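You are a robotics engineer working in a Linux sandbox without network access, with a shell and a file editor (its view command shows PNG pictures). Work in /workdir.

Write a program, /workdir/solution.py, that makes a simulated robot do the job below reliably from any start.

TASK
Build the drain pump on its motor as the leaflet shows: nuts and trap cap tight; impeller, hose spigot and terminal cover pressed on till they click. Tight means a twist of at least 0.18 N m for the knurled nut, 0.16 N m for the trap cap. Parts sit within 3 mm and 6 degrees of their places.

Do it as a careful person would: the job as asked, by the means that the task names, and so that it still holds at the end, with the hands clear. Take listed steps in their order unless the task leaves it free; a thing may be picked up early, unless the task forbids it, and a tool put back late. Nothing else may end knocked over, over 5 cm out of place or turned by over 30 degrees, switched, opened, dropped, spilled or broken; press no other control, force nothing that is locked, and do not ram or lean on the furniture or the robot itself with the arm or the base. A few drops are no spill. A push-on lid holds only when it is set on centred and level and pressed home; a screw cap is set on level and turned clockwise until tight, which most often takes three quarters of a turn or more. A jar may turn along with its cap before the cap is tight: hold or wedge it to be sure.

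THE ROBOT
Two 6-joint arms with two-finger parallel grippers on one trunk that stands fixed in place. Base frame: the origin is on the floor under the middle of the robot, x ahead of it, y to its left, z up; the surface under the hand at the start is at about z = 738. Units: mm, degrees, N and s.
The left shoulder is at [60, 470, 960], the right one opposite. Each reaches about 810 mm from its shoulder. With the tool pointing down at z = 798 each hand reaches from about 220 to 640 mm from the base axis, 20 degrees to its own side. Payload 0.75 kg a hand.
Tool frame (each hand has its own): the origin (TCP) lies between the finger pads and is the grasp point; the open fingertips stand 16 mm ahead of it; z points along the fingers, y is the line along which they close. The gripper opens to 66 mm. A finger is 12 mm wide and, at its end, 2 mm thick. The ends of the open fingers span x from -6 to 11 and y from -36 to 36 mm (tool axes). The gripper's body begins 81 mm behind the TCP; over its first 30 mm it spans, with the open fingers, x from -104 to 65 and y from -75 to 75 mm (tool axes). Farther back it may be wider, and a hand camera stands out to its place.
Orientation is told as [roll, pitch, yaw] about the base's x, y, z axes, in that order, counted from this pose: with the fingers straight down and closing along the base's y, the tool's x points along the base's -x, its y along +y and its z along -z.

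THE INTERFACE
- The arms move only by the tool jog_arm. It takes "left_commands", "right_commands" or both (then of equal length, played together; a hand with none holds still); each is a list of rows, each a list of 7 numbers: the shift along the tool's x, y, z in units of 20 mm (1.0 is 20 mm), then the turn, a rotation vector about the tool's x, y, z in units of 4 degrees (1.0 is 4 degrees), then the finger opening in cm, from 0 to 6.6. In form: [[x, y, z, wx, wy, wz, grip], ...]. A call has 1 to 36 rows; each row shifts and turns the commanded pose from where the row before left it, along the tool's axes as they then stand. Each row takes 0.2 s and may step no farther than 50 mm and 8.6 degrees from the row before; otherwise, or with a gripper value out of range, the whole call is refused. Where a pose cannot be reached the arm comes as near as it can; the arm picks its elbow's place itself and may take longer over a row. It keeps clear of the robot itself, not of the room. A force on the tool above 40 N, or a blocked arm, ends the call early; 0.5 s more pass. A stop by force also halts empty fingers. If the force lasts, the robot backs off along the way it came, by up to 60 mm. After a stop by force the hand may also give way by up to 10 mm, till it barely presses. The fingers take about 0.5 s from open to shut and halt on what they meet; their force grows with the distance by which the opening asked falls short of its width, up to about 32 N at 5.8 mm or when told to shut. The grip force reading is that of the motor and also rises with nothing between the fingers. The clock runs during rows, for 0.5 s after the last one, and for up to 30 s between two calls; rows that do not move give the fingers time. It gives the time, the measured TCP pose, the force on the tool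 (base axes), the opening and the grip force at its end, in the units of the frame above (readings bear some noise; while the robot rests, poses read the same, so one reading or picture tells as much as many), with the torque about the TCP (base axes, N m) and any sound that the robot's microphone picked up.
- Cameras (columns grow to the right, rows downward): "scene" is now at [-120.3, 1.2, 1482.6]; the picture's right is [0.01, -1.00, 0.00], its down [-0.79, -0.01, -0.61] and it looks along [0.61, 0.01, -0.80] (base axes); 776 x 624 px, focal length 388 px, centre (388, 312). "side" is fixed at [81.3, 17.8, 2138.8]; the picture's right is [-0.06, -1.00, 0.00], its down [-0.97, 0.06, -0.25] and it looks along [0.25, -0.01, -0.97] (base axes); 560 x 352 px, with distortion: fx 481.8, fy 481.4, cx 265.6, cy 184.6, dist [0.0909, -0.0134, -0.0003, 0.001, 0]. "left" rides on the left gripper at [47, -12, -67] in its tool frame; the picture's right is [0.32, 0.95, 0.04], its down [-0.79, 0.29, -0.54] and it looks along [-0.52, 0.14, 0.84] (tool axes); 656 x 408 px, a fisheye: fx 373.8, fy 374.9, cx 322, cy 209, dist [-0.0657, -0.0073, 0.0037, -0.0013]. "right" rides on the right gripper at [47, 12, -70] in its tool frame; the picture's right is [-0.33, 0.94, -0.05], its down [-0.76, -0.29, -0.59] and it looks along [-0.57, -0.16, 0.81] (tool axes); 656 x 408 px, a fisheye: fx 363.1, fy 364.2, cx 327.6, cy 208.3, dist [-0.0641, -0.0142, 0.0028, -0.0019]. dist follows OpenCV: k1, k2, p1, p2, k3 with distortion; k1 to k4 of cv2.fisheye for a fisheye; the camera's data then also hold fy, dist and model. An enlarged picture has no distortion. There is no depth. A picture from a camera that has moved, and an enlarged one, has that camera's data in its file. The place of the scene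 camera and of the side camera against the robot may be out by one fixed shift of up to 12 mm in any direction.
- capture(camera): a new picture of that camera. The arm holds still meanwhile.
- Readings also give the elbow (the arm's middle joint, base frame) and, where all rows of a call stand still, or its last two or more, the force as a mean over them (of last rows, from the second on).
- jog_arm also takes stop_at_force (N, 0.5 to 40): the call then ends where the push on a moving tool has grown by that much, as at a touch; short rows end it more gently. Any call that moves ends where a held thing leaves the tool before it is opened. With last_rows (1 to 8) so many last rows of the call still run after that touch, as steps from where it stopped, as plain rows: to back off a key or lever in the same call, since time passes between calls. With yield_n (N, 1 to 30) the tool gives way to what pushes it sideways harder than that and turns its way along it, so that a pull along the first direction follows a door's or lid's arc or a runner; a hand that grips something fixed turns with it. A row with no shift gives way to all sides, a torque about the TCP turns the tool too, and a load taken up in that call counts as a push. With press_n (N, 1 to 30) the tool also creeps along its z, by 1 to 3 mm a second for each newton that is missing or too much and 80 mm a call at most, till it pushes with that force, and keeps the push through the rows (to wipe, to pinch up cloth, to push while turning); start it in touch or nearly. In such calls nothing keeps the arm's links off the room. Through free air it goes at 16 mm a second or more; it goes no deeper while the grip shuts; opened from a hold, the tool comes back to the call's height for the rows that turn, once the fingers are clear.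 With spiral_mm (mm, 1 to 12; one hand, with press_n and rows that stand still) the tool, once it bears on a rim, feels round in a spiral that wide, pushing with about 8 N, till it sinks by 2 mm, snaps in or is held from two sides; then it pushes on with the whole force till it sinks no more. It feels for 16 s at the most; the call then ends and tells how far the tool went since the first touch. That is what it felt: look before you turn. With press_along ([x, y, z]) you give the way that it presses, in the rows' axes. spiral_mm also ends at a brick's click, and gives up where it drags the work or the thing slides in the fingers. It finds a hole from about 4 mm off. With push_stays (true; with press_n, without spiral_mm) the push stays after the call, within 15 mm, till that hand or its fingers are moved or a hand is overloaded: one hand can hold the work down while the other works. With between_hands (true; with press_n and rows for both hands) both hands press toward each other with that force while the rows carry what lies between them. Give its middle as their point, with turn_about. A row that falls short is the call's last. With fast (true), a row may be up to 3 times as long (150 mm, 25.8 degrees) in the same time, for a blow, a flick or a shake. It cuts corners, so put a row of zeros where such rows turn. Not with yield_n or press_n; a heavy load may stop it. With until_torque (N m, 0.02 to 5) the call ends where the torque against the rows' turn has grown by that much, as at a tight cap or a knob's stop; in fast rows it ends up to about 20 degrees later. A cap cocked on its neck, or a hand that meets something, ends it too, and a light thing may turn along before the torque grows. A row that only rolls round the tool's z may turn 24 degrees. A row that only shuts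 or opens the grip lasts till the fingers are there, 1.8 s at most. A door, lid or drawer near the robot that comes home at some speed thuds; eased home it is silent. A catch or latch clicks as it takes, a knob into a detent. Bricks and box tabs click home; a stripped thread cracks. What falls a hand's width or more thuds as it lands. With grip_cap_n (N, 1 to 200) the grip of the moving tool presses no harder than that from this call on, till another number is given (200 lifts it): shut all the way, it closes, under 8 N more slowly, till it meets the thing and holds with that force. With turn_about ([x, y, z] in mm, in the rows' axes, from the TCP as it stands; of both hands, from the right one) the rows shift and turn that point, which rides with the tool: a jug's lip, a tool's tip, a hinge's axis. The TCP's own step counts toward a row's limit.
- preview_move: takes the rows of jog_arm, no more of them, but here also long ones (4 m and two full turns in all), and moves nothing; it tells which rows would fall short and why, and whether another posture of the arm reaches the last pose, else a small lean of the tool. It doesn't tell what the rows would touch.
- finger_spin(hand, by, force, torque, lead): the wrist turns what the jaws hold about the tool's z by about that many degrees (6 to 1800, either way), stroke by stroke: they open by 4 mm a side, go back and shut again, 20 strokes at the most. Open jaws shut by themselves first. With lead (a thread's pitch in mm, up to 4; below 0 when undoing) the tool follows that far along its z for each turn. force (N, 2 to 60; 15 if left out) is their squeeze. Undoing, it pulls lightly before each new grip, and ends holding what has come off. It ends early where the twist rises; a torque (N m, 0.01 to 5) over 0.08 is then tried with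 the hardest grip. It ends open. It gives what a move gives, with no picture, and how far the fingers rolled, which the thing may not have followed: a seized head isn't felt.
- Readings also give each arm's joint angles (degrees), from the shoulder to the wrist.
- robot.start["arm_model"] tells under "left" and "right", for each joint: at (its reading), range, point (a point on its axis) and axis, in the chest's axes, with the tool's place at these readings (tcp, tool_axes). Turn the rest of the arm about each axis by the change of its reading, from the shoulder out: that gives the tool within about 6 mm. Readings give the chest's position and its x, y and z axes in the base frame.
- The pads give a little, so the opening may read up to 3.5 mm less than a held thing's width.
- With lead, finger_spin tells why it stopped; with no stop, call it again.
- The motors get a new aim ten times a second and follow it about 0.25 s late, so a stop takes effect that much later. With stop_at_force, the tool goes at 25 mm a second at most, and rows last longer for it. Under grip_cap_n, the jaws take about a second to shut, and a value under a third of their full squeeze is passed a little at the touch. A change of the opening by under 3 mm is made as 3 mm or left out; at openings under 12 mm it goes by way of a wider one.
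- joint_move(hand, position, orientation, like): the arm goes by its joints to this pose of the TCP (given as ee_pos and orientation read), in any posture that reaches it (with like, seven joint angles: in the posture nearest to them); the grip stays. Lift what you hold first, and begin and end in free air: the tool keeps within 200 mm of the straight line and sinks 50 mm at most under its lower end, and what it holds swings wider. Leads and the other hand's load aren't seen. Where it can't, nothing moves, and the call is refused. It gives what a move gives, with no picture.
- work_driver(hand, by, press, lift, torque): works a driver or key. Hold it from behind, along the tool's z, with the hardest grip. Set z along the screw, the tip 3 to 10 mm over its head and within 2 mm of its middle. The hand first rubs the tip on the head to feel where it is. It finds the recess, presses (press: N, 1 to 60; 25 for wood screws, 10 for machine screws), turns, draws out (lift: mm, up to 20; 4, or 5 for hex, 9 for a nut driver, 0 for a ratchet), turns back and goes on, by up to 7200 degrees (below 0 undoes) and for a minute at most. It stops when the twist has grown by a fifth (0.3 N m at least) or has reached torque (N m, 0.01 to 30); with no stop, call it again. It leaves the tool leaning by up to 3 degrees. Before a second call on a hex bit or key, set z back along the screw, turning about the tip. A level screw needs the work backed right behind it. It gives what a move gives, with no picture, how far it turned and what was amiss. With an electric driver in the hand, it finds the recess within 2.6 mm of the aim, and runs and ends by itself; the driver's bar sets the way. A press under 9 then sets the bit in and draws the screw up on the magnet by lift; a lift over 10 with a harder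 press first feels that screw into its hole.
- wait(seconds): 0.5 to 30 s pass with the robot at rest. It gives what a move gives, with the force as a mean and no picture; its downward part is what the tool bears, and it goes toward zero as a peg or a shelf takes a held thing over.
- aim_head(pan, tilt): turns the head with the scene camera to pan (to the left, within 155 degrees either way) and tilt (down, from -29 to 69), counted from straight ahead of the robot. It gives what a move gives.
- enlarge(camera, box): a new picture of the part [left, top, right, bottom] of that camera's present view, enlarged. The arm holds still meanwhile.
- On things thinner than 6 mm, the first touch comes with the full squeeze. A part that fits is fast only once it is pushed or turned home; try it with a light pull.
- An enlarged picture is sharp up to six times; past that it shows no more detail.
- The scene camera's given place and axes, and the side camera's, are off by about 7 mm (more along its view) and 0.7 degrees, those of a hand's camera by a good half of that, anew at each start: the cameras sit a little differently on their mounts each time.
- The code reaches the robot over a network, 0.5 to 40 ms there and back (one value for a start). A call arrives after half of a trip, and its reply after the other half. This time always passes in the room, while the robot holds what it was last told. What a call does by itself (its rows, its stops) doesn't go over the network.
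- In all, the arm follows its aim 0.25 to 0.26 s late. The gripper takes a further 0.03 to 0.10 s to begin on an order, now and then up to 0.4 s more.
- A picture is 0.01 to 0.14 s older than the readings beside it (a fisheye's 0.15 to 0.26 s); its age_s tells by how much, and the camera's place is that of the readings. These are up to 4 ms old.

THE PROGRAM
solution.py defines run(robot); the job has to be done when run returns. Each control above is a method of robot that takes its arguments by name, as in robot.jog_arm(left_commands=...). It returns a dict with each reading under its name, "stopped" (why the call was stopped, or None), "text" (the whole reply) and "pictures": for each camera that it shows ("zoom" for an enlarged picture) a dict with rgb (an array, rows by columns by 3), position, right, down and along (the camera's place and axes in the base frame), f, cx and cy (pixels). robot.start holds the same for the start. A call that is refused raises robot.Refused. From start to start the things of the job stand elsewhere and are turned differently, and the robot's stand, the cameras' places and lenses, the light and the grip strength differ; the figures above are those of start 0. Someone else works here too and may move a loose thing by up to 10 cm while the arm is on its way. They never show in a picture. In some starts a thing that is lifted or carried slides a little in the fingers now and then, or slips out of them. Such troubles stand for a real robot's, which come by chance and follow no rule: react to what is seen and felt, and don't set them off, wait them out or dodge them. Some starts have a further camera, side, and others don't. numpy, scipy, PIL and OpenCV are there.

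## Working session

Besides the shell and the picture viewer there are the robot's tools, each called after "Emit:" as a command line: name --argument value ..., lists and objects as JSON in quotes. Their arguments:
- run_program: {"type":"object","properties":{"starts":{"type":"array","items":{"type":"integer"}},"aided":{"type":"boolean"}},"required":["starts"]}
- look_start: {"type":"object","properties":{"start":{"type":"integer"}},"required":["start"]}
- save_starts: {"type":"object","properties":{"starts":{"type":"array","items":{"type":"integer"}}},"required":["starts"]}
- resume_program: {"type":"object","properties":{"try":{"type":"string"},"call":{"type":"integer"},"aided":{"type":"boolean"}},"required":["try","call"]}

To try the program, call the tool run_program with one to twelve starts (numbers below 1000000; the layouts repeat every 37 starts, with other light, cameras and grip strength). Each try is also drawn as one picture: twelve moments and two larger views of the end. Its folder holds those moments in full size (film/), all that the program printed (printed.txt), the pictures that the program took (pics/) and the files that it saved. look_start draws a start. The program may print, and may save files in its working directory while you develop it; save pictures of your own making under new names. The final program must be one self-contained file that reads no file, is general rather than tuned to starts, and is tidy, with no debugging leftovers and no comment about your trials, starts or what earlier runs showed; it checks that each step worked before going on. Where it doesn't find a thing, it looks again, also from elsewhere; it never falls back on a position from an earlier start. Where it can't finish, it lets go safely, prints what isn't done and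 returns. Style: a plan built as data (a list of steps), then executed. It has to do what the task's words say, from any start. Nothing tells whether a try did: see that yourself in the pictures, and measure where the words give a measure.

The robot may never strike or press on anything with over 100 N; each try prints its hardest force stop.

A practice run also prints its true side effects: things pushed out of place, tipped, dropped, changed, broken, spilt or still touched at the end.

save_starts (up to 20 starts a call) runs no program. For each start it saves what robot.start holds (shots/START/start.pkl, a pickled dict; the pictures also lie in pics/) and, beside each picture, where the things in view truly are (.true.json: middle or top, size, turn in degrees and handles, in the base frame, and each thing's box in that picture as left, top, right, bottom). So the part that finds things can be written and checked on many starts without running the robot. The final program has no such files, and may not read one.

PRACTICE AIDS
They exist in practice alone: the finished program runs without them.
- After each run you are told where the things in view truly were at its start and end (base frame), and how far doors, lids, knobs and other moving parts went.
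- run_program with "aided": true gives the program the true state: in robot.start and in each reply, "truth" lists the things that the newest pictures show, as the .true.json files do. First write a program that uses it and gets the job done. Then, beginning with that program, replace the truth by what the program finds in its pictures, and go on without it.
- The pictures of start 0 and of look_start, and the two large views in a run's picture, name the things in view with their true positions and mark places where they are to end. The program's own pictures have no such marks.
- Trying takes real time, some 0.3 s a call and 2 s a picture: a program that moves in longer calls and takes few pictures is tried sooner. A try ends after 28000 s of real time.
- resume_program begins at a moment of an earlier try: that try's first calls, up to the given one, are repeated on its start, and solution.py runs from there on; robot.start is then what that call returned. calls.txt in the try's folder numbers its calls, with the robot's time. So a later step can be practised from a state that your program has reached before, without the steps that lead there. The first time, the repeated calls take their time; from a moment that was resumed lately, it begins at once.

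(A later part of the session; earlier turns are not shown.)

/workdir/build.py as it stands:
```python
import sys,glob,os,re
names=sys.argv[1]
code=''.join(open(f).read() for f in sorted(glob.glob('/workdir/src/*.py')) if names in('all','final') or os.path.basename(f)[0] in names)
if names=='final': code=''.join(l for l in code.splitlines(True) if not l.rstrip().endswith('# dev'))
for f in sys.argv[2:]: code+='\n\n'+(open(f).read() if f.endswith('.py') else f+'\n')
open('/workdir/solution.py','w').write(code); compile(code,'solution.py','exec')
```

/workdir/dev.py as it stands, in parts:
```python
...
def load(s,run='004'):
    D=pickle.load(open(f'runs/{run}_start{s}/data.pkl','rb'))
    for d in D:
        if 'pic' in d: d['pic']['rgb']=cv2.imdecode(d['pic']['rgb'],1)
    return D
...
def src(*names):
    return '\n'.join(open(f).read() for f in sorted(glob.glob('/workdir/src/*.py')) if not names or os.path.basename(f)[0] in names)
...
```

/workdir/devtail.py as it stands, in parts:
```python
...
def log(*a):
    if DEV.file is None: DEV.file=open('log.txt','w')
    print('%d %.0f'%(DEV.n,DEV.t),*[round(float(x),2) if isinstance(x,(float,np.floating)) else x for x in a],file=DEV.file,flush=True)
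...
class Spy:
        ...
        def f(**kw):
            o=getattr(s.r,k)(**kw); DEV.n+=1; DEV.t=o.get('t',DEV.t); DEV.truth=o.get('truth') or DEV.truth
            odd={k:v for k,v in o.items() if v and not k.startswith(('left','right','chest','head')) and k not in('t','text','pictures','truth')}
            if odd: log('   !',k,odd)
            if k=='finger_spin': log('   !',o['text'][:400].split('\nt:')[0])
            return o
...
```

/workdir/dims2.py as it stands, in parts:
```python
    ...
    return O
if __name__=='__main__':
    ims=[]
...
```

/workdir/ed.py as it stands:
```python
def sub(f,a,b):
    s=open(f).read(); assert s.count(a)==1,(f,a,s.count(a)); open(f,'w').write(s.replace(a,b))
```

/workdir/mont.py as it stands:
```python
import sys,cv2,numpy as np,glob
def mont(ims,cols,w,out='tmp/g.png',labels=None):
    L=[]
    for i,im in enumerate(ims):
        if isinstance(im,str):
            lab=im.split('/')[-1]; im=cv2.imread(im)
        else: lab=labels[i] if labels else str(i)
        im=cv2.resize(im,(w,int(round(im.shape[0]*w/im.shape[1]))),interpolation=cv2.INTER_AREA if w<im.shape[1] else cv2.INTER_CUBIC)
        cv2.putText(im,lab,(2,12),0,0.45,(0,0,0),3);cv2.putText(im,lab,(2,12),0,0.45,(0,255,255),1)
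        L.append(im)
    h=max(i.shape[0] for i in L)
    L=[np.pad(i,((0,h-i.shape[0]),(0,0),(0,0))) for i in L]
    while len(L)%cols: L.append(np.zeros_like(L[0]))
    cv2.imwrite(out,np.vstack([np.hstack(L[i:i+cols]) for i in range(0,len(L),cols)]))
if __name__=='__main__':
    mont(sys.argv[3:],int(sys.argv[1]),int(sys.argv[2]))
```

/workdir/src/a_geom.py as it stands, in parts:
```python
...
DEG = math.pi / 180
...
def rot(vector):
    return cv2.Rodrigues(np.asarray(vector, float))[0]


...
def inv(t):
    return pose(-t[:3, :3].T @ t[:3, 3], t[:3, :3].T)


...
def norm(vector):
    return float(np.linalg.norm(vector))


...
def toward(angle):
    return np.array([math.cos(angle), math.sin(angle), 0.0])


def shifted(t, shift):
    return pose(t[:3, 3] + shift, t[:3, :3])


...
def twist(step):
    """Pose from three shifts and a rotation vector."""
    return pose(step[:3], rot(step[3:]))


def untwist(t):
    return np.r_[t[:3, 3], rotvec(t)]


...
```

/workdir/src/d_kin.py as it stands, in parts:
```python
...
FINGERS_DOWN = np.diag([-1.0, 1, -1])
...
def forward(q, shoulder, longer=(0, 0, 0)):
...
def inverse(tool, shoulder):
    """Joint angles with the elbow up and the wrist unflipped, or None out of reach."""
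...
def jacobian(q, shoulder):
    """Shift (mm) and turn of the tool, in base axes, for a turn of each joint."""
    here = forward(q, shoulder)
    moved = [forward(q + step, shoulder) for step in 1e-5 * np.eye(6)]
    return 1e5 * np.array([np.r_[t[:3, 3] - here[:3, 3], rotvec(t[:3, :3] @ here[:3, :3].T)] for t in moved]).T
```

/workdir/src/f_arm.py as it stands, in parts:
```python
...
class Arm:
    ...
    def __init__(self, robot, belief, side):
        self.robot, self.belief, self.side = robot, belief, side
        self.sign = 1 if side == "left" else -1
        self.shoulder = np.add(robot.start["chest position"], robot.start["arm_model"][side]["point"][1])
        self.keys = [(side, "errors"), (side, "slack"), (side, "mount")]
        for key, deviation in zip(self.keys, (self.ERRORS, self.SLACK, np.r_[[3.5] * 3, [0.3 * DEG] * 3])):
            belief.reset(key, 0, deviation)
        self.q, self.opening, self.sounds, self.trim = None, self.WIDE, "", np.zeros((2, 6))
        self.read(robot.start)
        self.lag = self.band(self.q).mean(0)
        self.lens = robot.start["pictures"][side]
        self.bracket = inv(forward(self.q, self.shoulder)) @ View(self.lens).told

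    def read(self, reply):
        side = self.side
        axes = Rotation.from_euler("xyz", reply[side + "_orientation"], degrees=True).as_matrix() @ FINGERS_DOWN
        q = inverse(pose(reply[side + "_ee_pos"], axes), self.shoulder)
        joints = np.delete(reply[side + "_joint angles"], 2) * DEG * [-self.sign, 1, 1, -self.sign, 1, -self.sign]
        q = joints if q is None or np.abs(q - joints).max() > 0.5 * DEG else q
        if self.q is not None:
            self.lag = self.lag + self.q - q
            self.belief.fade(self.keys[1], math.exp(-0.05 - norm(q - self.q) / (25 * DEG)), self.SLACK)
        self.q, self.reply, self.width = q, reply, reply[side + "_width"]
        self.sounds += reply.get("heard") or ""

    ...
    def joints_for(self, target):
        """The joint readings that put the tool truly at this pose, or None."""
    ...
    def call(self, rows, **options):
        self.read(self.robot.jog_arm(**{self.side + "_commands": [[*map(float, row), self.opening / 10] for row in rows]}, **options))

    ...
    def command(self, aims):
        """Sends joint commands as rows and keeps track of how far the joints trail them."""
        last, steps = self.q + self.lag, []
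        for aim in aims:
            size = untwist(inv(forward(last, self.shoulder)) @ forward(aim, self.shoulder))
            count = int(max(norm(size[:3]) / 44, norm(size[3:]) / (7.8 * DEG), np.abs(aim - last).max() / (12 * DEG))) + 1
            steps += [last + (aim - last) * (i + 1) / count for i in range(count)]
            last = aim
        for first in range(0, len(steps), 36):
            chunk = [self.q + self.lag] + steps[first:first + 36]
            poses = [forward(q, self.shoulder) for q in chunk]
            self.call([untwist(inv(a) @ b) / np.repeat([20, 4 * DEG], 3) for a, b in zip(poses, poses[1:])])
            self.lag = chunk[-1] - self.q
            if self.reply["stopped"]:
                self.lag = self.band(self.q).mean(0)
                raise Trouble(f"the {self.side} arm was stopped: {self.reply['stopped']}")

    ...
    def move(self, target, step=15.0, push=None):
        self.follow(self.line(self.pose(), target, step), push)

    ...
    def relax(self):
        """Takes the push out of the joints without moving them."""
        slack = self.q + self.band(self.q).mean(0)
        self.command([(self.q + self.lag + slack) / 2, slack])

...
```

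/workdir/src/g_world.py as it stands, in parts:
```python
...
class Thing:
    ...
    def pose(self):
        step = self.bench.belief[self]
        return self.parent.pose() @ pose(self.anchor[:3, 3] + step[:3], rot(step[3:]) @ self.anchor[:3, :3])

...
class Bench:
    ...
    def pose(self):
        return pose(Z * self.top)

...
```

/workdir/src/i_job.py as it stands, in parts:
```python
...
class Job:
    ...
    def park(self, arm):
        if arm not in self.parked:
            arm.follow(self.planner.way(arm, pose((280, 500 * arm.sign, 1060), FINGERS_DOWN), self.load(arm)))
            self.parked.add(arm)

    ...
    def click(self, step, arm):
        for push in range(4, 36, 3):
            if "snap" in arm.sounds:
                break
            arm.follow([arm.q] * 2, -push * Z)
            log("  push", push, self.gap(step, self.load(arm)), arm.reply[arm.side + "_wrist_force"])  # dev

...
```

```bash
cd /workdir && cat runs/020_start17/log.txt | cut -c1-220 | tr -s ' '; python mont.py 4 360 runs/020_start17/v/0{27,28,29,33}.jpg
```

```text
156 0 pick gasket ring left (0, 330, Grip(height=8.5, width=4, wall=26.8))
161 252 see 26 gasket ring ok 0.72 1059 [-0.1 0.5 1.1 0.2 0.2 0.1]
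166 261 settle 5 [-0.13 -0.84 -0.49]
167 262 at [ 0.3 0.21 -1.29]
168 264 width 0.0 4.11 16.6
172 271 see 27 gasket ring ok 0.5 366 [-2.4 -0.8 4.8 -9.8 2.3 0.3]
172 271 held [ 2. -27.68 22.49] [ 2.5 -5.77 -56.95]
172 271 see 27 motor ok 0.68 793 [ 0. -0.3 -0. 0.1 0. -0.1]
178 282 settle 6 [0.24 0.22 0.04]
180 283 see 28 gasket ring ok 0.52 326 [ 0.5 0.4 3.8 -1.7 0.9 0. ]
180 283 held [ 1.35 -27.69 20.79] [ 2.48 -4.76 -57.04]
180 283 see 28 motor ok 0.72 795 [-0.4 0.2 0. -0. 0. 0.1]
183 289 settle 2 [ 0.14 -0.17 0.72]
184 290 hook [ -5.42 -26.79 22.3 ]
185 292 hook [ -8.51 -26.91 21.16]
186 294 hook [ -5.15 -30.88 11.98]
187 295 hook [ -4.65 -30.34 8.29]
187 295 CHECKPOINT o3 call 187
193 302 see 29 motor ok 0.68 1141 [ 0.2 -0.2 -0. -0. -0.1 -0.1]
193 302 see 29 gasket ring ok 0.5 523 [ 1.3 3.9 0.6 -3. 3.8 -0. ]
193 302 seated [ 0.56 -3.96 -0.41] [1.59 3.01]
193 302 see 29 gasket ring ok 0.33 492 [ 1.4 0. -1.5 -0.9 2.5 -0. ]
193 302 seated [-0.58 -0.74 0. ] [0.12 0.15]
194 302 TRUTH gasket ring [ 0.9 -3.6 59.4] foot [65.2] tilt None yaw None motor [297.0, 35.0, 808.0] 173.0
194 302 CHECKPOINT 4 call 194
194 302 pick housing left (0, 105, Grip(height=72, width=48, wall=0))
198 306 see 30 housing ok 0.59 1155 [-0.6 -0.5 0.4 -0. 0.1 -0.5]
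200 310 settle 2 [ 0.63 -0.74 -0.57]
201 312 at [-0.01 0.77 0.65]
202 313 width 47.1 49.27 33.2
206 320 see 31 housing ok 0.64 1108 [ 0.1 0.1 0.2 0.1 -0.1 -0.1]
206 320 held [ 0.16 0.12 82.44] [ -0.14 -0.05 -57.3 ]
206 320 see 31 motor ok 0.77 635 [-0.4 -0.2 -0.4 0. 0. -0. ]
212 331 settle 6 [ 0.6 0.15 -0.42]
214 332 see 32 housing ok 0.64 1110 [-0. 0. -0. 0. 0. 0.]
214 332 held [ 0.15 0.13 82.44] [ -0.14 -0.05 -57.3 ]
214 332 see 32 motor ok 0.77 674 [ 0.4 0.1 -0.3 0. -0.1 -0. ]
224 349 settle 8 [-0.69 1.45 -7.05]
225 352 lowered [-0.19 0.81 3.66] 3.57
226 353 lowered [-0.14 1. 3.28] 3.19
227 354 lowered [0.03 0.52 2.37] 2.31
227 354 CHECKPOINT o4 call 227
233 360 see 33 motor ok 0.7 682 [-0.2 0.1 -0.2 0. -0. 0. ]
233 360 see 33 housing ok 0.61 1129 [ 0.8 -2.4 3.5 -2.6 0.1 0.1]
233 360 seated [ 0.72 -2.27 3.25] [-0.52 -2.46]
233 360 see 33 housing NO 0.61 1130 [ 0.8 -2.4 3.4 -2.6 0.1 0.1]
233 360 seated [0. 0. 0.] [-0.06 -0.01]
234 360 TRUTH pump housing [ 6.8 11.9 94.4] foot [ 53.6 135.3] tilt 3 yaw 173.0 motor [297.0, 35.0, 808.0] 173.0
234 360 CHECKPOINT 5 call 234
234 360 pick knurled nut left (0, 0, Grip(height=11.5, width=25, wall=0))
238 367 see 34 knurled nut ok 0.52 367 [-0.8 -0.9 1.6 -0.1 -0.1 0. ]
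240 370 settle 2 [ 0.96 -0.43 -0.04]
241 372 at [-0.59 -0.97 -0.07]
242 373 width 24.6 25.65 22.4
246 380 see 35 knurled nut ok 0.76 162 [ 0.3 -0. 0.4 0. -0.5 0. ]
246 380 held [ 0.03 0.02 20.89] [ 0.47 -0.14 -57.29]
246 380 see 35 housing NO 0.54 869 [ 0.5 -2.1 2.7 -2.6 0.2 -0.1]
246 380 see 35 motor ok 0.77 164 [-0.2 0.5 -0.9 0.3 0. -0.1]
248 384 settle 2 [-0.04 0.45 -1.73]
250 385 see 36 knurled nut ok 0.74 164 [-0. 0.1 0. 0.4 0. 0. ]
250 385 held [ 0.06 0.09 20.84] [ 0.43 -0.36 -57.29]
250 385 see 36 housing NO 0.52 859 [ 0.7 -2.1 2.8 -2.6 -0.1 -0.2]
250 385 see 36 motor ok 0.81 156 [ 0.1 0.3 -0.3 -0.1 -0. 0. ]
257 396 settle 6 [-0.04 0.19 0.16]
258 398 lowered [-0.28 0.23 7.24] 1.86
259 399 lowered [-0.25 0.27 7.24] 1.86
260 400 lowered [-0.33 0.16 7.14] 1.76
260 400 CHECKPOINT o5 call 260
261 402 roll 100 q [-66.57 48.21 49.08 1.35 82.79 134.55] lag [-0.16 0.39 0.69 0.26 0.29 0.73] tq -0.05 pinch [-0.25 0.51 16.18] 24.6 22.4
262 402 TRUTH knurled nut [ 0.9 60.2 115.9] foot [107.1 123.7] tilt 0 yaw 166.0 motor [297.0, 35.0, 808.0] 173.0
263 403 roll 25.45 q [-66.56 48.27 49.01 1.34 82.88 160.37] lag [-0.17 0.33 0.76 0.27 0.2 0.37] tq -0.05 pinch [-0.22 0.4 15.98] 24.6 22.5
264 403 TRUTH knurled nut [ 0.9 60.2 115.9] foot [107.1 123.7] tilt 0 yaw 140.0 motor [297.0, 35.0, 808.0] 173.0
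267 408 roll -300 q [ -66.35 49.17 48.63 1. 83.32 -138.48] lag [-0.26 -1.51 0.28 0.43 -0.26 -0.72] tq -0.0 pinch [-0.16 -1.26 9.12] 33.7 0.0
269 412 roll 100 q [-66.33 49.13 48.58 0.8 83.21 -39.73] lag [-0.28 -1.47 0.33 0.63 -0.16 0.53] tq -0.0 pinch [-0.06 -0.39 9.84] 0.0 0.1
270 412 TRUTH knurled nut [ 0.1 59.5 114.9] foot [107.1 122.7] tilt 0 yaw -29.0 motor [269.0, 22.0, 808.0] 157.0
271 414 roll 100 q [-66.42 49.12 48.64 1.04 83.05 60.34] lag [-0.19 -1.46 0.26 0.39 0.01 0.46] tq 0.0 pinch [-0.25 -0.12 9.51] 0.0 0.0
272 414 TRUTH knurled nut [ 0.1 59.5 114.9] foot [107.1 122.7] tilt 0 yaw -29.0 motor [269.0, 22.0, 808.0] 157.0
273 416 roll 99.66 q [-66.45 49.21 48.69 1.06 83.33 160.43] lag [-0.17 -1.54 0.22 0.37 -0.27 0.03] tq -0.02 pinch [ 0.63 -1.17 8.52] 0.0 0.0
274 416 TRUTH knurled nut [ 0.1 59.5 114.9] foot [107.1 122.7] tilt 0 yaw -29.0 motor [269.0, 22.0, 808.0] 157.0
277 421 roll -300 q [ -66.32 49.2 48.2 0.53 83.2 -138.68] lag [-0.19 -1.97 0.32 0.64 -0.15 -0.88] tq -0.02 pinch [-0.19 1.38 11.07] 34.1 0.0
279 425 roll 100 q [-66.34 49.03 48.48 0.68 82.94 -40.22] lag [-0.17 -1.79 0.05 0.5 0.11 0.66] tq -0.08 pinch [-0.51 1.24 11.34] 0.0 19.7
280 425 TRUTH knurled nut [ 0.1 59.5 114.9] foot [107.1 122.7] tilt 0 yaw -29.0 motor [269.0, 22.0, 808.0] 157.0
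281 427 roll 100 q [-66.34 49.17 48.21 0.86 83.34 60.15] lag [-0.16 -1.93 0.31 0.32 -0.29 0.29] tq -0.04 pinch [-0.71 0.45 11.34] 0.0 19.6
282 427 TRUTH knurled nut [ 0.1 59.5 114.9] foot [107.1 122.7] tilt 0 yaw -29.0 motor [269.0, 22.0, 808.0] 157.0
283 428 roll 99.85 q [-66.36 49.12 48.33 0.88 83.08 160.13] lag [-0.15 -1.88 0.2 0.3 -0.03 0.16] tq 0.0 pinch [-0.9 0.95 11.23] 0.0 19.5
284 428 TRUTH knurled nut [ 0.1 59.5 114.9] foot [107.1 122.7] tilt 0 yaw -29.0 motor [269.0, 22.0, 808.0] 157.0
287 434 roll -300 q [ -66.31 49.17 46.77 0.44 83.95 -138.95] lag [-0.11 -1.82 0.74 0.46 -0.42 -0.57] tq 0.01 pinch [-1.76 4.37 18.89] 34.1 0.0
289 438 roll 100 q [-66.33 49.14 47.51 0.43 83.31 -40.18] lag [-0.09 -1.79 -0. 0.47 0.22 0.65] tq -0.02 pinch [-1.17 3.85 15.27] 0.0 18.8
290 438 TRUTH knurled nut [ 0.1 59.5 114.9] foot [107.1 122.7] tilt 0 yaw -29.0 motor [269.0, 22.0, 808.0] 157.0
291 440 roll 100 q [-66.29 49.15 47.22 0.4 83.74 60.07] lag [-0.12 -1.8 0.29 0.5 -0.21 0.41] tq -0.01 pinch [-1.2 3.42 16.69] 0.0 19.7
292 440 TRUTH knurled nut [ 0.1 59.5 114.9] foot [107.1 122.7] tilt 0 yaw -29.0 motor [269.0, 22.0, 808.0] 157.0
293 442 roll 99.93 q [-66.29 49.21 46.87 0.41 83.96 159.87] lag [-0.13 -1.87 0.64 0.48 -0.43 0.54] tq -0.04 pinch [-1.57 3.88 17.89] 0.0 18.9
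294 442 TRUTH knurled nut [ 0.1 59.5 114.9] foot [107.1 122.7] tilt 0 yaw -29.0 motor [269.0, 22.0, 808.0] 157.0
297 447 roll -300 q [ -66.32 49.17 46.12 0.2 83.88 -138.64] lag [-0.09 -1.89 0.34 0.46 -0.06 -0.84] tq 0.02 pinch [-2.5 7.41 22.3 ] 34.1 0.0
299 451 roll 100 q [-66.31 49.06 46.4 0.16 83.89 -40.03] lag [-0.09 -1.78 0.06 0.5 -0.07 0.54] tq -0.02 pinch [-1.86 6.57 21.91] 0.0 0.0
300 451 TRUTH knurled nut [ 0.1 59.5 114.9] foot [107.1 122.7] tilt 0 yaw -29.0 motor [269.0, 22.0, 808.0] 157.0
301 453 roll 100 q [-66.28 49.09 46.34 0.13 83.95 60.01] lag [-0.12 -1.81 0.12 0.53 -0.13 0.51] tq 0.02 pinch [-2.04 6.44 21.91] 0.0 0.0
302 453 TRUTH knurled nut [ 0.1 59.5 114.9] foot [107.1 122.7] tilt 0 yaw -29.0 motor [269.0, 22.0, 808.0] 157.0
303 454 roll 99.99 q [-66.28 49.18 46.43 0.17 83.92 160.1 ] lag [-0.12 -1.9 0.03 0.49 -0.1 0.41] tq -0.01 pinch [-1.98 6.03 20.51] 0.0 0.1
304 454 TRUTH knurled nut [ 0.1 59.5 114.9] foot [107.1 122.7] tilt 0 yaw -29.0 motor [269.0, 22.0, 808.0] 157.0
307 460 roll -300 q [ -66.26 49.22 45.65 -0.16 84.34 -138.94] lag [-0.08 -1.93 -0.23 0.5 0.18 -0.43] tq -0.04 pinch [-2.01 7.9 24.25] 34.1 0.0
310 464 roll -100 q [ -66.08 49.16 45.5 -0.36 84.78 -173.95] lag [ -0.25 -1.87 -0.08 0.71 -0.26 -65.43] tq 0.18 pinch [-2.39 6.63 25.68] 34.1 0.0
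312 466 roll 2 q [ -66.09 49.12 45.09 -0.3 84.92 -173.46] lag [ -0.25 -1.83 0.34 0.64 -0.39 -63.92] tq -0.02 pinch [-3.16 7.56 28.17] 0.0 26.1
313 468 roll 2 q [ -66.05 49.22 45.11 -0.35 84.71 -171.52] lag [ -0.28 -1.94 0.32 0.69 -0.18 -63.86] tq -0.02 pinch [-3.62 7.93 27.07] 0.0 25.7
314 469 roll 2 q [ -66.06 49.18 45.24 -0.28 84.62 -169.63] lag [ -0.28 -1.89 0.18 0.62 -0.1 -63.75] tq 0.0 pinch [-3.7 7.71 26.86] 0.0 25.8
315 470 roll 2 q [ -66.08 49.27 45.05 -0.09 84.77 -167.87] lag [ -0.25 -1.99 0.37 0.43 -0.25 -63.5 ] tq -0.02 pinch [-4.1 7.53 26.84] 0.0 25.4
316 471 roll 2 q [ -66.08 49.23 45.13 -0.12 84.74 -165.87] lag [ -0.26 -1.95 0.3 0.47 -0.22 -63.51] tq -0.02 pinch [-3.98 7.45 26.85] 0.0 25.2
317 472 roll 2 q [ -66.08 49.08 45.21 -0.16 84.82 -163.47] lag [ -0.26 -1.79 0.22 0.5 -0.3 -63.91] tq -0.03 pinch [-3.64 7.19 27.96] 0.0 25.8
318 473 roll 2 q [ -66.08 49.1 45.07 -0.32 84.88 -161.55] lag [ -0.25 -1.81 0.35 0.66 -0.35 -63.82] tq -0.06 pinch [-3.3 7.76 28.47] 0.0 25.7
319 474 roll 2 q [ -66.08 49.15 44.94 -0.29 84.84 -159.56] lag [ -0.25 -1.86 0.49 0.63 -0.32 -63.82] tq -0.03 pinch [-3.68 8.22 28.67] 0.0 25.8
320 476 roll 2 q [ -66.08 49.19 45.36 -0.21 84.67 -157.46] lag [ -0.25 -1.9 0.06 0.56 -0.15 -63.91] tq -0.03 pinch [-3.31 7.13 26.06] 0.0 25.5
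321 477 roll 2 q [ -66.05 49.18 45.39 -0.29 84.8 -155.43] lag [ -0.28 -1.89 0.03 0.63 -0.28 -63.95] tq -0.03 pinch [-3.02 6.65 26.07] 0.0 26.0
322 478 roll 2 q [ -66.01 49.23 45.32 -0.31 84.37 -153.59] lag [ -0.32 -1.95 0.1 0.65 0.15 -63.79] tq -0.03 pinch [-4.24 7.97 25.86] 0.0 25.6
323 479 roll 2 q [ -66.02 49.25 45.29 -0.35 84.4 -151.39] lag [ -0.31 -1.96 0.14 0.69 0.12 -63.99] tq -0.04 pinch [-4.05 8.1 25.86] 0.0 25.8
324 480 roll 2 q [ -66.02 49.17 45.53 -0.3 84.19 -149.5 ] lag [ -0.31 -1.88 -0.11 0.64 0.33 -63.88] tq -0.03 pinch [-4.13 7.89 25.35] 0.0 26.3
325 481 roll 2 q [ -65.99 49.17 45.54 -0.34 84.2 -147.36] lag [ -0.34 -1.88 -0.11 0.68 0.32 -64.01] tq -0.02 pinch [-4.21 7.78 25.36] 0.0 25.7
326 482 roll 2 q [ -66.01 49.24 45.41 -0.23 84.3 -145.8 ] lag [ -0.32 -1.95 0.02 0.57 0.22 -63.58] tq 0.02 pinch [-4.42 7.74 25.35] 0.0 25.7
327 483 roll 2 q [ -66.01 49.1 45.42 -0.21 84.52 -143.6 ] lag [ -0.32 -1.81 0. 0.56 0. -63.78] tq -0.05 pinch [-4.13 7.15 26.65] 0.0 25.5
328 484 roll 2 q [ -66.03 49.16 45.32 -0.1 84.59 -141.73] lag [ -0.3 -1.87 0.11 0.45 -0.07 -63.65] tq -0.02 pinch [-4.35 7.1 26.64] 0.0 25.9
329 486 roll 2 q [ -66.03 49.18 45.27 -0.14 84.62 -139.53] lag [ -0.3 -1.89 0.15 0.48 -0.09 -63.85] tq -0.06 pinch [-4.25 7.22 26.64] 0.0 25.5
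330 487 roll 2 q [ -66.02 49.18 45.26 -0.17 84.63 -137.41] lag [ -0.31 -1.89 0.16 0.52 -0.11 -63.97] tq -0.06 pinch [-4.25 7.22 26.65] 0.0 25.8
331 488 roll 2 q [ -66.02 49.09 45.43 -0.13 84.48 -135.52] lag [ -0.31 -1.8 -0.01 0.48 0.04 -63.86] tq -0.03 pinch [-4.35 7.12 26.64] 0.0 25.6
332 489 roll 2 q [ -66.01 49.13 45.36 -0.17 84.52 -133.5 ] lag [ -0.32 -1.84 0.06 0.51 0. -63.87] tq -0.0 pinch [-4.35 7.22 26.64] 0.0 25.7
333 490 roll 2 q [ -66. 49.16 45.69 -0.26 84.39 -131.48] lag [ -0.33 -1.87 -0.26 0.6 0.13 -63.9 ] tq -0.07 pinch [-3.73 6.58 24.65] 0.0 26.0
334 490 TRUTH knurled nut [ 0.1 59.5 114.9] foot [107.1 122.7] tilt 0 yaw -29.0 motor [269.0, 22.0, 808.0] 157.0
```

```bash
cd /workdir && cat > exp5.py <<'E'
def run(robot):
    job=Job(robot); D=[]; rng=np.random.default_rng(1)
    def rec(r,rows,tag): D.append(({k:v for k,v in r.items() if k not in('pictures','truth')},rows,tag))
    rec(robot.start,{},'start')
    class R:
        tag='zero'
        def jog_arm(s,**kw):
            r=robot.jog_arm(**kw); rec(r,kw,s.tag); return r
    spy=R()
    for a in job.arms: a.robot=spy
    for a in job.arms: a.call(np.zeros((2,6)))
    spy.tag='park'
    for a in job.arms: job.park(a)
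    for a in job.arms:
        for r,ang,yaw in ((520,55,30),(330,10,-60),(560,30,120),(450,45,-120)):
            p=a.shoulder+r*toward(-a.sign*ang*DEG); p[2]=930
            T=pose(p,rot(Z*(yaw-a.sign*ang)*DEG)@FINGERS_DOWN)
            spy.tag='far'; a.move(shifted(T,40*Z),40)
            for d,step in (((0,0,0),6),((0,0,-10),2),((0,0,-13),2),((0,0,-16),2),((0,0,-6),2),((0,0,10),5),((0,0,0),2),((4,0,0),2),((0,0,0),2),((0,4,0),2),((0,0,0),2),((0,0,20),10),((0,0,0),10)):
                spy.tag=(d,step,a.joints_for(shifted(T,d))); a.move(shifted(T,d),step)
            spy.tag='zero'; a.call(np.zeros((3,6))); a.call(np.zeros((10,6)))
            spy.tag='relax'; a.relax(); a.relax()
        a.parked=False; job.parked.discard(a); spy.tag='park'; job.park(a)
    pickle.dump(D,open('data.pkl','wb'))
E
python build.py all devtail.py exp5.py
```

```text
(no output)
```

Emit:
run_program --starts '[17,2,0]'

```text
start 17: the program crashed; ended at 82 s after 58 calls; force stops 0; side effects: none; picture: runs/021_start17/film.png
truly, at the start (base frame, mm): pump motor middle [297.0, 35.0, 808.0], turned 173.0 degrees; magnet rotor middle [524.0, 354.0, 782.0], turned 84.0 degrees; shaft seal middle [433.0, -96.0, 757.0]; gasket ring middle [337.0, 461.0, 753.0]; pump housing middle [409.0, 236.0, 788.0], turned -98.0 degrees; check valve middle [440.0, -11.0, 763.0], turned -73.0 degrees; coin strainer middle [252.0, -145.0, 770.0], turned 173.0 degrees; impeller middle [424.0, -330.0, 761.0], turned -103.0 degrees; knurled nut middle [307.0, 361.0, 758.0], turned -4.0 degrees; knurled nut middle [246.0, 462.0, 758.0], turned 44.0 degrees; knurled nut middle [231.0, -268.0, 758.0], turned 77.0 degrees; hose spigot middle [439.0, -212.0, 766.0], turned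 -125.0 degrees; trap cap middle [537.0, -256.0, 764.0], turned 62.0 degrees; terminal cover middle [559.0, -148.0, 760.0], turned -122.0 degrees; rotor block middle [285.0, 219.0, 780.0], turned 94.0 degrees
truly, at the end (base frame, mm): pump motor middle [297.0, 35.0, 808.0], turned 173.0 degrees; magnet rotor middle [524.0, 354.0, 782.0], turned 84.0 degrees; shaft seal middle [433.0, -96.0, 757.0]; gasket ring middle [337.0, 461.0, 753.0]; pump housing middle [409.0, 236.0, 788.0], turned -98.0 degrees; check valve middle [440.0, -11.0, 763.0], turned -73.0 degrees; coin strainer middle [252.0, -145.0, 770.0], turned 173.0 degrees; impeller middle [424.0, -330.0, 761.0], turned -103.0 degrees; knurled nut middle [307.0, 361.0, 758.0], turned -4.0 degrees; knurled nut middle [246.0, 462.0, 758.0], turned 44.0 degrees; knurled nut middle [231.0, -268.0, 758.0], turned 77.0 degrees; hose spigot middle [439.0, -212.0, 766.0], turned -125.0 degrees; trap cap middle [537.0, -256.0, 764.0], turned 62.0 degrees; terminal cover middle [559.0, -148.0, 760.0], turned -122.0 degrees; leaflet middle [716.0, 52.0, 892.0], turned -87.0 degrees; rotor block middle [285.0, 219.0, 780.0], turned 94.0 degrees
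Traceback (most recent call last):
  File "solution.py", line 1225, in run
    spy.tag='far'; a.move(shifted(T,40*Z),40)
                   ~~~~~~^^^^^^^^^^^^^^^^^^^^
  File "solution.py", line 646, in move
    self.follow(self.line(self.pose(), target, step), push)
                ~~~~~~~~~^^^^^^^^^^^^^^^^^^^^^^^^^^^
  File "solution.py", line 642, in line
    raise Trouble("the way is out of reach")
<run_path>.Trouble: the way is out of reach

start 2: the program crashed; ended at 86 s after 58 calls; force stops 0; side effects: none; picture: runs/021_start2/film.png
truly, at the start (base frame, mm): pump motor middle [366.0, -43.0, 806.0], turned 87.0 degrees; magnet rotor middle [317.0, 391.0, 778.0], turned 15.0 degrees; shaft seal middle [345.0, -280.0, 752.0]; gasket ring middle [475.0, 308.0, 747.0]; pump housing middle [489.0, 125.0, 785.0], turned 82.0 degrees; check valve middle [366.0, 96.0, 758.0], turned -90.0 degrees; coin strainer middle [572.0, -119.0, 765.0], turned -45.0 degrees; impeller middle [342.0, -441.0, 755.0], turned 41.0 degrees; knurled nut middle [451.0, 443.0, 752.0], turned 34.0 degrees; knurled nut middle [403.0, 191.0, 752.0], turned 102.0 degrees; knurled nut middle [231.0, -289.0, 752.0], turned -34.0 degrees; hose spigot middle [244.0, -339.0, 761.0], turned -176.0 degrees; trap cap middle [558.0, -414.0, 759.0], turned 13.0 degrees; terminal cover middle [417.0, -258.0, 754.0], turned 31.0 degrees; rotor block middle [331.0, 216.0, 754.0], turned -129.0 degrees
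truly, at the end (base frame, mm): pump motor middle [366.0, -43.0, 806.0], turned 87.0 degrees; magnet rotor middle [317.0, 391.0, 778.0], turned 15.0 degrees; shaft seal middle [345.0, -280.0, 752.0]; gasket ring middle [475.0, 308.0, 747.0]; pump housing middle [489.0, 125.0, 785.0], turned 82.0 degrees; check valve middle [366.0, 96.0, 758.0], turned -90.0 degrees; coin strainer middle [572.0, -119.0, 765.0], turned -45.0 degrees; impeller middle [342.0, -441.0, 755.0], turned 41.0 degrees; knurled nut middle [451.0, 443.0, 752.0], turned 34.0 degrees; knurled nut middle [403.0, 191.0, 752.0], turned 102.0 degrees; knurled nut middle [231.0, -289.0, 752.0], turned -34.0 degrees; hose spigot middle [244.0, -339.0, 761.0], turned -176.0 degrees; trap cap middle [558.0, -414.0, 759.0], turned 13.0 degrees; terminal cover middle [417.0, -258.0, 754.0], turned 31.0 degrees; rotor block middle [331.0, 216.0, 754.0], turned -129.0 degrees; grease can middle [779.0, 403.0, 819.0], turned -130.0 degrees
Traceback (most recent call last):
  File "solution.py", line 1225, in run
    spy.tag='far'; a.move(shifted(T,40*Z),40)
                   ~~~~~~^^^^^^^^^^^^^^^^^^^^
  File "solution.py", line 646, in move
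    self.follow(self.line(self.pose(), target, step), push)
                ~~~~~~~~~^^^^^^^^^^^^^^^^^^^^^^^^^^^
  File "solution.py", line 642, in line
    raise Trouble("the way is out of reach")
<run_path>.Trouble: the way is out of reach

start 0: the program crashed; ended at 85 s after 58 calls; force stops 0; side effects: none; picture: runs/021_start0/film.png
truly, at the start (base frame, mm): pump motor middle [507.0, -54.0, 796.0], turned 87.0 degrees; magnet rotor middle [453.0, 54.0, 770.0], turned 55.0 degrees; shaft seal middle [367.0, -342.0, 746.0]; gasket ring middle [343.0, 322.0, 742.0]; pump housing middle [629.0, 175.0, 776.0], turned -157.0 degrees; check valve middle [437.0, -190.0, 751.0], turned 127.0 degrees; coin strainer middle [389.0, -230.0, 758.0], turned 20.0 degrees; impeller middle [314.0, -90.0, 749.0], turned 75.0 degrees; knurled nut middle [501.0, -404.0, 746.0], turned -140.0 degrees; knurled nut middle [351.0, -13.0, 746.0], turned 32.0 degrees; knurled nut middle [315.0, -311.0, 746.0], turned -152.0 degrees; hose spigot middle [585.0, 367.0, 755.0], turned -65.0 degrees; trap cap middle [565.0, -214.0, 753.0], turned -40.0 degrees; terminal cover middle [437.0, 140.0, 748.0], turned -31.0 degrees; rotor block middle [353.0, 61.0, 748.0], turned -73.0 degrees
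truly, at the end (base frame, mm): pump motor middle [507.0, -54.0, 796.0], turned 87.0 degrees; magnet rotor middle [453.0, 54.0, 770.0], turned 55.0 degrees; shaft seal middle [367.0, -342.0, 746.0]; gasket ring middle [343.0, 322.0, 742.0]; pump housing middle [629.0, 175.0, 776.0], turned -157.0 degrees; check valve middle [437.0, -190.0, 751.0], turned 127.0 degrees; coin strainer middle [389.0, -230.0, 758.0], turned 20.0 degrees; impeller middle [314.0, -90.0, 749.0], turned 75.0 degrees; knurled nut middle [501.0, -404.0, 746.0], turned -140.0 degrees; knurled nut middle [351.0, -13.0, 746.0], turned 32.0 degrees; knurled nut middle [315.0, -311.0, 746.0], turned -152.0 degrees; hose spigot middle [585.0, 367.0, 755.0], turned -65.0 degrees; trap cap middle [565.0, -214.0, 753.0], turned -40.0 degrees; terminal cover middle [437.0, 140.0, 748.0], turned -31.0 degrees; rotor block middle [353.0, 61.0, 748.0], turned -73.0 degrees; grease can middle [887.0, 404.0, 814.0], turned -40.0 degrees
Traceback (most recent call last):
  File "solution.py", line 1225, in run
    spy.tag='far'; a.move(shifted(T,40*Z),40)
                   ~~~~~~^^^^^^^^^^^^^^^^^^^^
  File "solution.py", line 646, in move
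    self.follow(self.line(self.pose(), target, step), push)
                ~~~~~~~~~^^^^^^^^^^^^^^^^^^^^^^^^^^^
  File "solution.py", line 642, in line
    raise Trouble("the way is out of reach")
<run_path>.Trouble: the way is out of reach
```

```bash
cd /workdir && sed -i 's/(560,30,120)/(535,30,120)/; s/a.move(shifted(T,40\*Z),40)/a.follow([a.joints_for(shifted(T,40*Z))])/' exp5.py && python build.py all devtail.py exp5.py
```

```text
(no output)
```

Emit:
run_program --starts '[17,2]'

```text
start 17: the program crashed; ended at 8 s after 5 calls; force stops 0; side effects: none; picture: runs/022_start17/film.png
truly, at the start (base frame, mm): pump motor middle [297.0, 35.0, 808.0], turned 173.0 degrees; magnet rotor middle [524.0, 354.0, 782.0], turned 84.0 degrees; shaft seal middle [433.0, -96.0, 757.0]; gasket ring middle [337.0, 461.0, 753.0]; pump housing middle [409.0, 236.0, 788.0], turned -98.0 degrees; check valve middle [440.0, -11.0, 763.0], turned -73.0 degrees; coin strainer middle [252.0, -145.0, 770.0], turned 173.0 degrees; impeller middle [424.0, -330.0, 761.0], turned -103.0 degrees; knurled nut middle [307.0, 361.0, 758.0], turned -4.0 degrees; knurled nut middle [246.0, 462.0, 758.0], turned 44.0 degrees; knurled nut middle [231.0, -268.0, 758.0], turned 77.0 degrees; hose spigot middle [439.0, -212.0, 766.0], turned -125.0 degrees; trap cap middle [537.0, -256.0, 764.0], turned 62.0 degrees; terminal cover middle [559.0, -148.0, 760.0], turned -122.0 degrees; rotor block middle [285.0, 219.0, 780.0], turned 94.0 degrees
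truly, at the end (base frame, mm): pump motor middle [297.0, 35.0, 808.0], turned 173.0 degrees; magnet rotor middle [524.0, 354.0, 782.0], turned 84.0 degrees; shaft seal middle [433.0, -96.0, 757.0]; gasket ring middle [337.0, 461.0, 753.0]; pump housing middle [409.0, 236.0, 788.0], turned -98.0 degrees; check valve middle [440.0, -11.0, 763.0], turned -73.0 degrees; coin strainer middle [252.0, -145.0, 770.0], turned 173.0 degrees; impeller middle [424.0, -330.0, 761.0], turned -103.0 degrees; knurled nut middle [307.0, 361.0, 758.0], turned -4.0 degrees; knurled nut middle [246.0, 462.0, 758.0], turned 44.0 degrees; knurled nut middle [231.0, -268.0, 758.0], turned 77.0 degrees; hose spigot middle [439.0, -212.0, 766.0], turned -125.0 degrees; trap cap middle [537.0, -256.0, 764.0], turned 62.0 degrees; terminal cover middle [559.0, -148.0, 760.0], turned -122.0 degrees; rotor block middle [285.0, 219.0, 780.0], turned 94.0 degrees
Traceback (most recent call last):
  File "solution.py", line 1225, in run
    spy.tag='far'; a.follow([a.joints_for(shifted(T,40*Z))])
                   ~~~~~~~~^^^^^^^^^^^^^^^^^^^^^^^^^^^^^^^^^
  File "solution.py", line 633, in follow
    self.command(aims)
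    ~~~~~~~~~~~~^^^^^^
  File "solution.py", line 615, in command
    self.call([untwist(inv(a) @ b) / np.repeat([20, 4 * DEG], 3) for a, b in zip(poses, poses[1:])])
    ~~~~~~~~~^^^^^^^^^^^^^^^^^^^^^^^^^^^^^^^^^^^^^^^^^^^^^^^^^^^^^^^^^^^^^^^^^^^^^^^^^^^^^^^^^^^^^^^
  File "solution.py", line 598, in call
    self.read(self.robot.jog_arm(**{self.side + "_commands": [[*map(float, row), self.opening / 10] for row in rows]}, **options))
              ~~~~~~~~~~~~~~~~~~^^^^^^^^^^^^^^^^^^^^^^^^^^^^^^^^^^^^^^^^^^^^^^^^^^^^^^^^^^^^^^^^^^^^^^^^^^^^^^^^^^^^^^^^^^^^^^^^^
  File "solution.py", line 1215, in jog_arm
    r=robot.jog_arm(**kw); rec(r,kw,s.tag); return r
Refused: row 7 steps farther than a row can; nothing moved

start 2: the program crashed; ended at 9 s after 5 calls; force stops 0; side effects: none; picture: runs/022_start2/film.png
truly, at the start (base frame, mm): pump motor middle [366.0, -43.0, 806.0], turned 87.0 degrees; magnet rotor middle [317.0, 391.0, 778.0], turned 15.0 degrees; shaft seal middle [345.0, -280.0, 752.0]; gasket ring middle [475.0, 308.0, 747.0]; pump housing middle [489.0, 125.0, 785.0], turned 82.0 degrees; check valve middle [366.0, 96.0, 758.0], turned -90.0 degrees; coin strainer middle [572.0, -119.0, 765.0], turned -45.0 degrees; impeller middle [342.0, -441.0, 755.0], turned 41.0 degrees; knurled nut middle [451.0, 443.0, 752.0], turned 34.0 degrees; knurled nut middle [403.0, 191.0, 752.0], turned 102.0 degrees; knurled nut middle [231.0, -289.0, 752.0], turned -34.0 degrees; hose spigot middle [244.0, -339.0, 761.0], turned -176.0 degrees; trap cap middle [558.0, -414.0, 759.0], turned 13.0 degrees; terminal cover middle [417.0, -258.0, 754.0], turned 31.0 degrees; rotor block middle [331.0, 216.0, 754.0], turned -129.0 degrees
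truly, at the end (base frame, mm): pump motor middle [366.0, -43.0, 806.0], turned 87.0 degrees; magnet rotor middle [317.0, 391.0, 778.0], turned 15.0 degrees; shaft seal middle [345.0, -280.0, 752.0]; gasket ring middle [475.0, 308.0, 747.0]; pump housing middle [489.0, 125.0, 785.0], turned 82.0 degrees; check valve middle [366.0, 96.0, 758.0], turned -90.0 degrees; coin strainer middle [572.0, -119.0, 765.0], turned -45.0 degrees; impeller middle [342.0, -441.0, 755.0], turned 41.0 degrees; knurled nut middle [451.0, 443.0, 752.0], turned 34.0 degrees; knurled nut middle [403.0, 191.0, 752.0], turned 102.0 degrees; knurled nut middle [231.0, -289.0, 752.0], turned -34.0 degrees; hose spigot middle [244.0, -339.0, 761.0], turned -176.0 degrees; trap cap middle [558.0, -414.0, 759.0], turned 13.0 degrees; terminal cover middle [417.0, -258.0, 754.0], turned 31.0 degrees; rotor block middle [331.0, 216.0, 754.0], turned -129.0 degrees
Traceback (most recent call last):
  File "solution.py", line 1225, in run
    spy.tag='far'; a.follow([a.joints_for(shifted(T,40*Z))])
                   ~~~~~~~~^^^^^^^^^^^^^^^^^^^^^^^^^^^^^^^^^
  File "solution.py", line 633, in follow
    self.command(aims)
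    ~~~~~~~~~~~~^^^^^^
  File "solution.py", line 615, in command
    self.call([untwist(inv(a) @ b) / np.repeat([20, 4 * DEG], 3) for a, b in zip(poses, poses[1:])])
    ~~~~~~~~~^^^^^^^^^^^^^^^^^^^^^^^^^^^^^^^^^^^^^^^^^^^^^^^^^^^^^^^^^^^^^^^^^^^^^^^^^^^^^^^^^^^^^^^
  File "solution.py", line 598, in call
    self.read(self.robot.jog_arm(**{self.side + "_commands": [[*map(float, row), self.opening / 10] for row in rows]}, **options))
              ~~~~~~~~~~~~~~~~~~^^^^^^^^^^^^^^^^^^^^^^^^^^^^^^^^^^^^^^^^^^^^^^^^^^^^^^^^^^^^^^^^^^^^^^^^^^^^^^^^^^^^^^^^^^^^^^^^^
  File "solution.py", line 1215, in jog_arm
    r=robot.jog_arm(**kw); rec(r,kw,s.tag); return r
Refused: row 7 steps farther than a row can; nothing moved
```

```bash
cd /workdir && cat > t7.py <<'E'
from dev import *
import sys
exec(src('a','d'))
def table(s,side,run='022'):
    D=pickle.load(open(f'runs/{run}_start{s}/data.pkl','rb')); st=D[0][0]; sh=np.add(st['chest position'],st['arm_model'][side]['point'][1])
    P=lambda r: pose(r[side+'_ee_pos'],Rotation.from_euler('xyz',r[side+'_orientation'],degrees=True).as_matrix()@FINGERS_DOWN)
    C=P(st); out=[]
    for r,kw,tag in D:
        if tag!='start' and side+'_commands' not in kw: continue
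        for row in kw.get(side+'_commands',[]): C=C@twist(np.array(row[:6])*np.repeat([20,4*DEG],3))
        q=inverse(P(r),sh); J=jacobian(q,sh); tau=J.T@np.r_[r[side+'_wrist_force'],np.array(r[side+'_torque'])*1000]/1000
        out.append((tag,C,q,tau,sh))
    return out
if __name__=='__main__':
  for s,side in ((17,'left'),):
    for tag,C,q,tau,sh in table(s,side)[:40]:
        e=''
        if not isinstance(tag,str): e=(forward(q,sh)-forward(tag[2],sh))[:3,3].round(1); tag=tag[0]
        print(tag,((inverse(C,sh)-q)/DEG).round(2),tau.round(2),e)
E
python t7.py | tr -s ' '
```

```text
Traceback (most recent call last):
  File "/workdir/t7.py", line 16, in <module>
    for tag,C,q,tau,sh in table(s,side)[:40]:
                          ~~~~~^^^^^^^^
  File "/workdir/t7.py", line 5, in table
    D=pickle.load(open(f'runs/{run}_start{s}/data.pkl','rb')); st=D[0][0]; sh=np.add(st['chest position'],st['arm_model'][side]['point'][1])
                  ~~~~^^^^^^^^^^^^^^^^^^^^^^^^^^^^^^^^^^^^^^
FileNotFoundError: [Errno 2] No such file or directory: 'runs/022_start17/data.pkl'
```

```bash
cd /workdir && python - <<'E'
from ed import sub
sub('src/f_arm.py','''        last, steps = self.q + self.lag, []
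        for aim in aims:
            size = untwist(inv(forward(last, self.shoulder)) @ forward(aim, self.shoulder))
            count = int(max(norm(size[:3]) / 44, norm(size[3:]) / (7.8 * DEG), np.abs(aim - last).max() / (12 * DEG))) + 1
            steps += [last + (aim - last) * (i + 1) / count for i in range(count)]
            last = aim
''','''        last, steps, aims = self.q + self.lag, [], list(aims)
        while aims:
            size = untwist(inv(forward(last, self.shoulder)) @ forward(aims[0], self.shoulder))
            count = int(max(norm(size[:3]) / 46, norm(size[3:]) / (8.2 * DEG), np.abs(aims[0] - last).max() / (12 * DEG))) + 1
            if count > 1:
                aims[:1] = [last + (aims[0] - last) * (i + 1) / count for i in range(count)]
            else:
                last = aims.pop(0)
                steps.append(last)
''')
E
cat >> devtail.py <<'E'
def guarded(f):
    def g(robot):
        try: f(robot)
        except Exception as e: log(traceback.format_exc(limit=-4)); print('EXC',repr(e)[:150])
    return g
E
python build.py all devtail.py exp5.py "run=guarded(run)"
```

```text
(no output)
```

Emit:
run_program --starts '[17,2]' --aided true

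```text
start 17: the program ran to its end; ended at 243 s after 154 calls; force stops 0; side effects: none; picture: runs/023_start17/film.png
truly, at the start (base frame, mm): pump motor middle [297.0, 35.0, 808.0], turned 173.0 degrees; magnet rotor middle [524.0, 354.0, 782.0], turned 84.0 degrees; shaft seal middle [433.0, -96.0, 757.0]; gasket ring middle [337.0, 461.0, 753.0]; pump housing middle [409.0, 236.0, 788.0], turned -98.0 degrees; check valve middle [440.0, -11.0, 763.0], turned -73.0 degrees; coin strainer middle [252.0, -145.0, 770.0], turned 173.0 degrees; impeller middle [424.0, -330.0, 761.0], turned -103.0 degrees; knurled nut middle [307.0, 361.0, 758.0], turned -4.0 degrees; knurled nut middle [246.0, 462.0, 758.0], turned 44.0 degrees; knurled nut middle [231.0, -268.0, 758.0], turned 77.0 degrees; hose spigot middle [439.0, -212.0, 766.0], turned -125.0 degrees; trap cap middle [537.0, -256.0, 764.0], turned 62.0 degrees; terminal cover middle [559.0, -148.0, 760.0], turned -122.0 degrees; rotor block middle [285.0, 219.0, 780.0], turned 94.0 degrees
truly, at the end (base frame, mm): pump motor middle [297.0, 35.0, 808.0], turned 173.0 degrees; magnet rotor middle [524.0, 354.0, 782.0], turned 84.0 degrees; shaft seal middle [433.0, -96.0, 757.0]; gasket ring middle [337.0, 461.0, 753.0]; pump housing middle [409.0, 236.0, 788.0], turned -98.0 degrees; check valve middle [440.0, -11.0, 763.0], turned -73.0 degrees; coin strainer middle [252.0, -145.0, 770.0], turned 173.0 degrees; impeller middle [424.0, -330.0, 761.0], turned -103.0 degrees; knurled nut middle [307.0, 361.0, 758.0], turned -4.0 degrees; knurled nut middle [246.0, 462.0, 758.0], turned 44.0 degrees; knurled nut middle [231.0, -268.0, 758.0], turned 77.0 degrees; hose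 spigot middle [439.0, -212.0, 766.0], turned -125.0 degrees; trap cap middle [537.0, -256.0, 764.0], turned 62.0 degrees; terminal cover middle [559.0, -148.0, 760.0], turned -122.0 degrees; rotor block middle [285.0, 219.0, 780.0], turned 94.0 degrees

start 2: the program ran to its end; ended at 243 s after 154 calls; force stops 0; side effects: none; picture: runs/023_start2/film.png
truly, at the start (base frame, mm): pump motor middle [366.0, -43.0, 806.0], turned 87.0 degrees; magnet rotor middle [317.0, 391.0, 778.0], turned 15.0 degrees; shaft seal middle [345.0, -280.0, 752.0]; gasket ring middle [475.0, 308.0, 747.0]; pump housing middle [489.0, 125.0, 785.0], turned 82.0 degrees; check valve middle [366.0, 96.0, 758.0], turned -90.0 degrees; coin strainer middle [572.0, -119.0, 765.0], turned -45.0 degrees; impeller middle [342.0, -441.0, 755.0], turned 41.0 degrees; knurled nut middle [451.0, 443.0, 752.0], turned 34.0 degrees; knurled nut middle [403.0, 191.0, 752.0], turned 102.0 degrees; knurled nut middle [231.0, -289.0, 752.0], turned -34.0 degrees; hose spigot middle [244.0, -339.0, 761.0], turned -176.0 degrees; trap cap middle [558.0, -414.0, 759.0], turned 13.0 degrees; terminal cover middle [417.0, -258.0, 754.0], turned 31.0 degrees; rotor block middle [331.0, 216.0, 754.0], turned -129.0 degrees
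truly, at the end (base frame, mm): pump motor middle [366.0, -43.0, 806.0], turned 87.0 degrees; magnet rotor middle [317.0, 391.0, 778.0], turned 15.0 degrees; shaft seal middle [345.0, -280.0, 752.0]; gasket ring middle [475.0, 308.0, 747.0]; pump housing middle [489.0, 125.0, 785.0], turned 82.0 degrees; check valve middle [366.0, 96.0, 758.0], turned -90.0 degrees; coin strainer middle [572.0, -119.0, 765.0], turned -45.0 degrees; impeller middle [342.0, -441.0, 755.0], turned 41.0 degrees; knurled nut middle [451.0, 443.0, 752.0], turned 34.0 degrees; knurled nut middle [403.0, 191.0, 752.0], turned 102.0 degrees; knurled nut middle [231.0, -289.0, 752.0], turned -34.0 degrees; hose spigot middle [244.0, -339.0, 761.0], turned -176.0 degrees; trap cap middle [558.0, -414.0, 759.0], turned 13.0 degrees; terminal cover middle [417.0, -258.0, 754.0], turned 31.0 degrees; rotor block middle [331.0, 216.0, 754.0], turned -129.0 degrees
```

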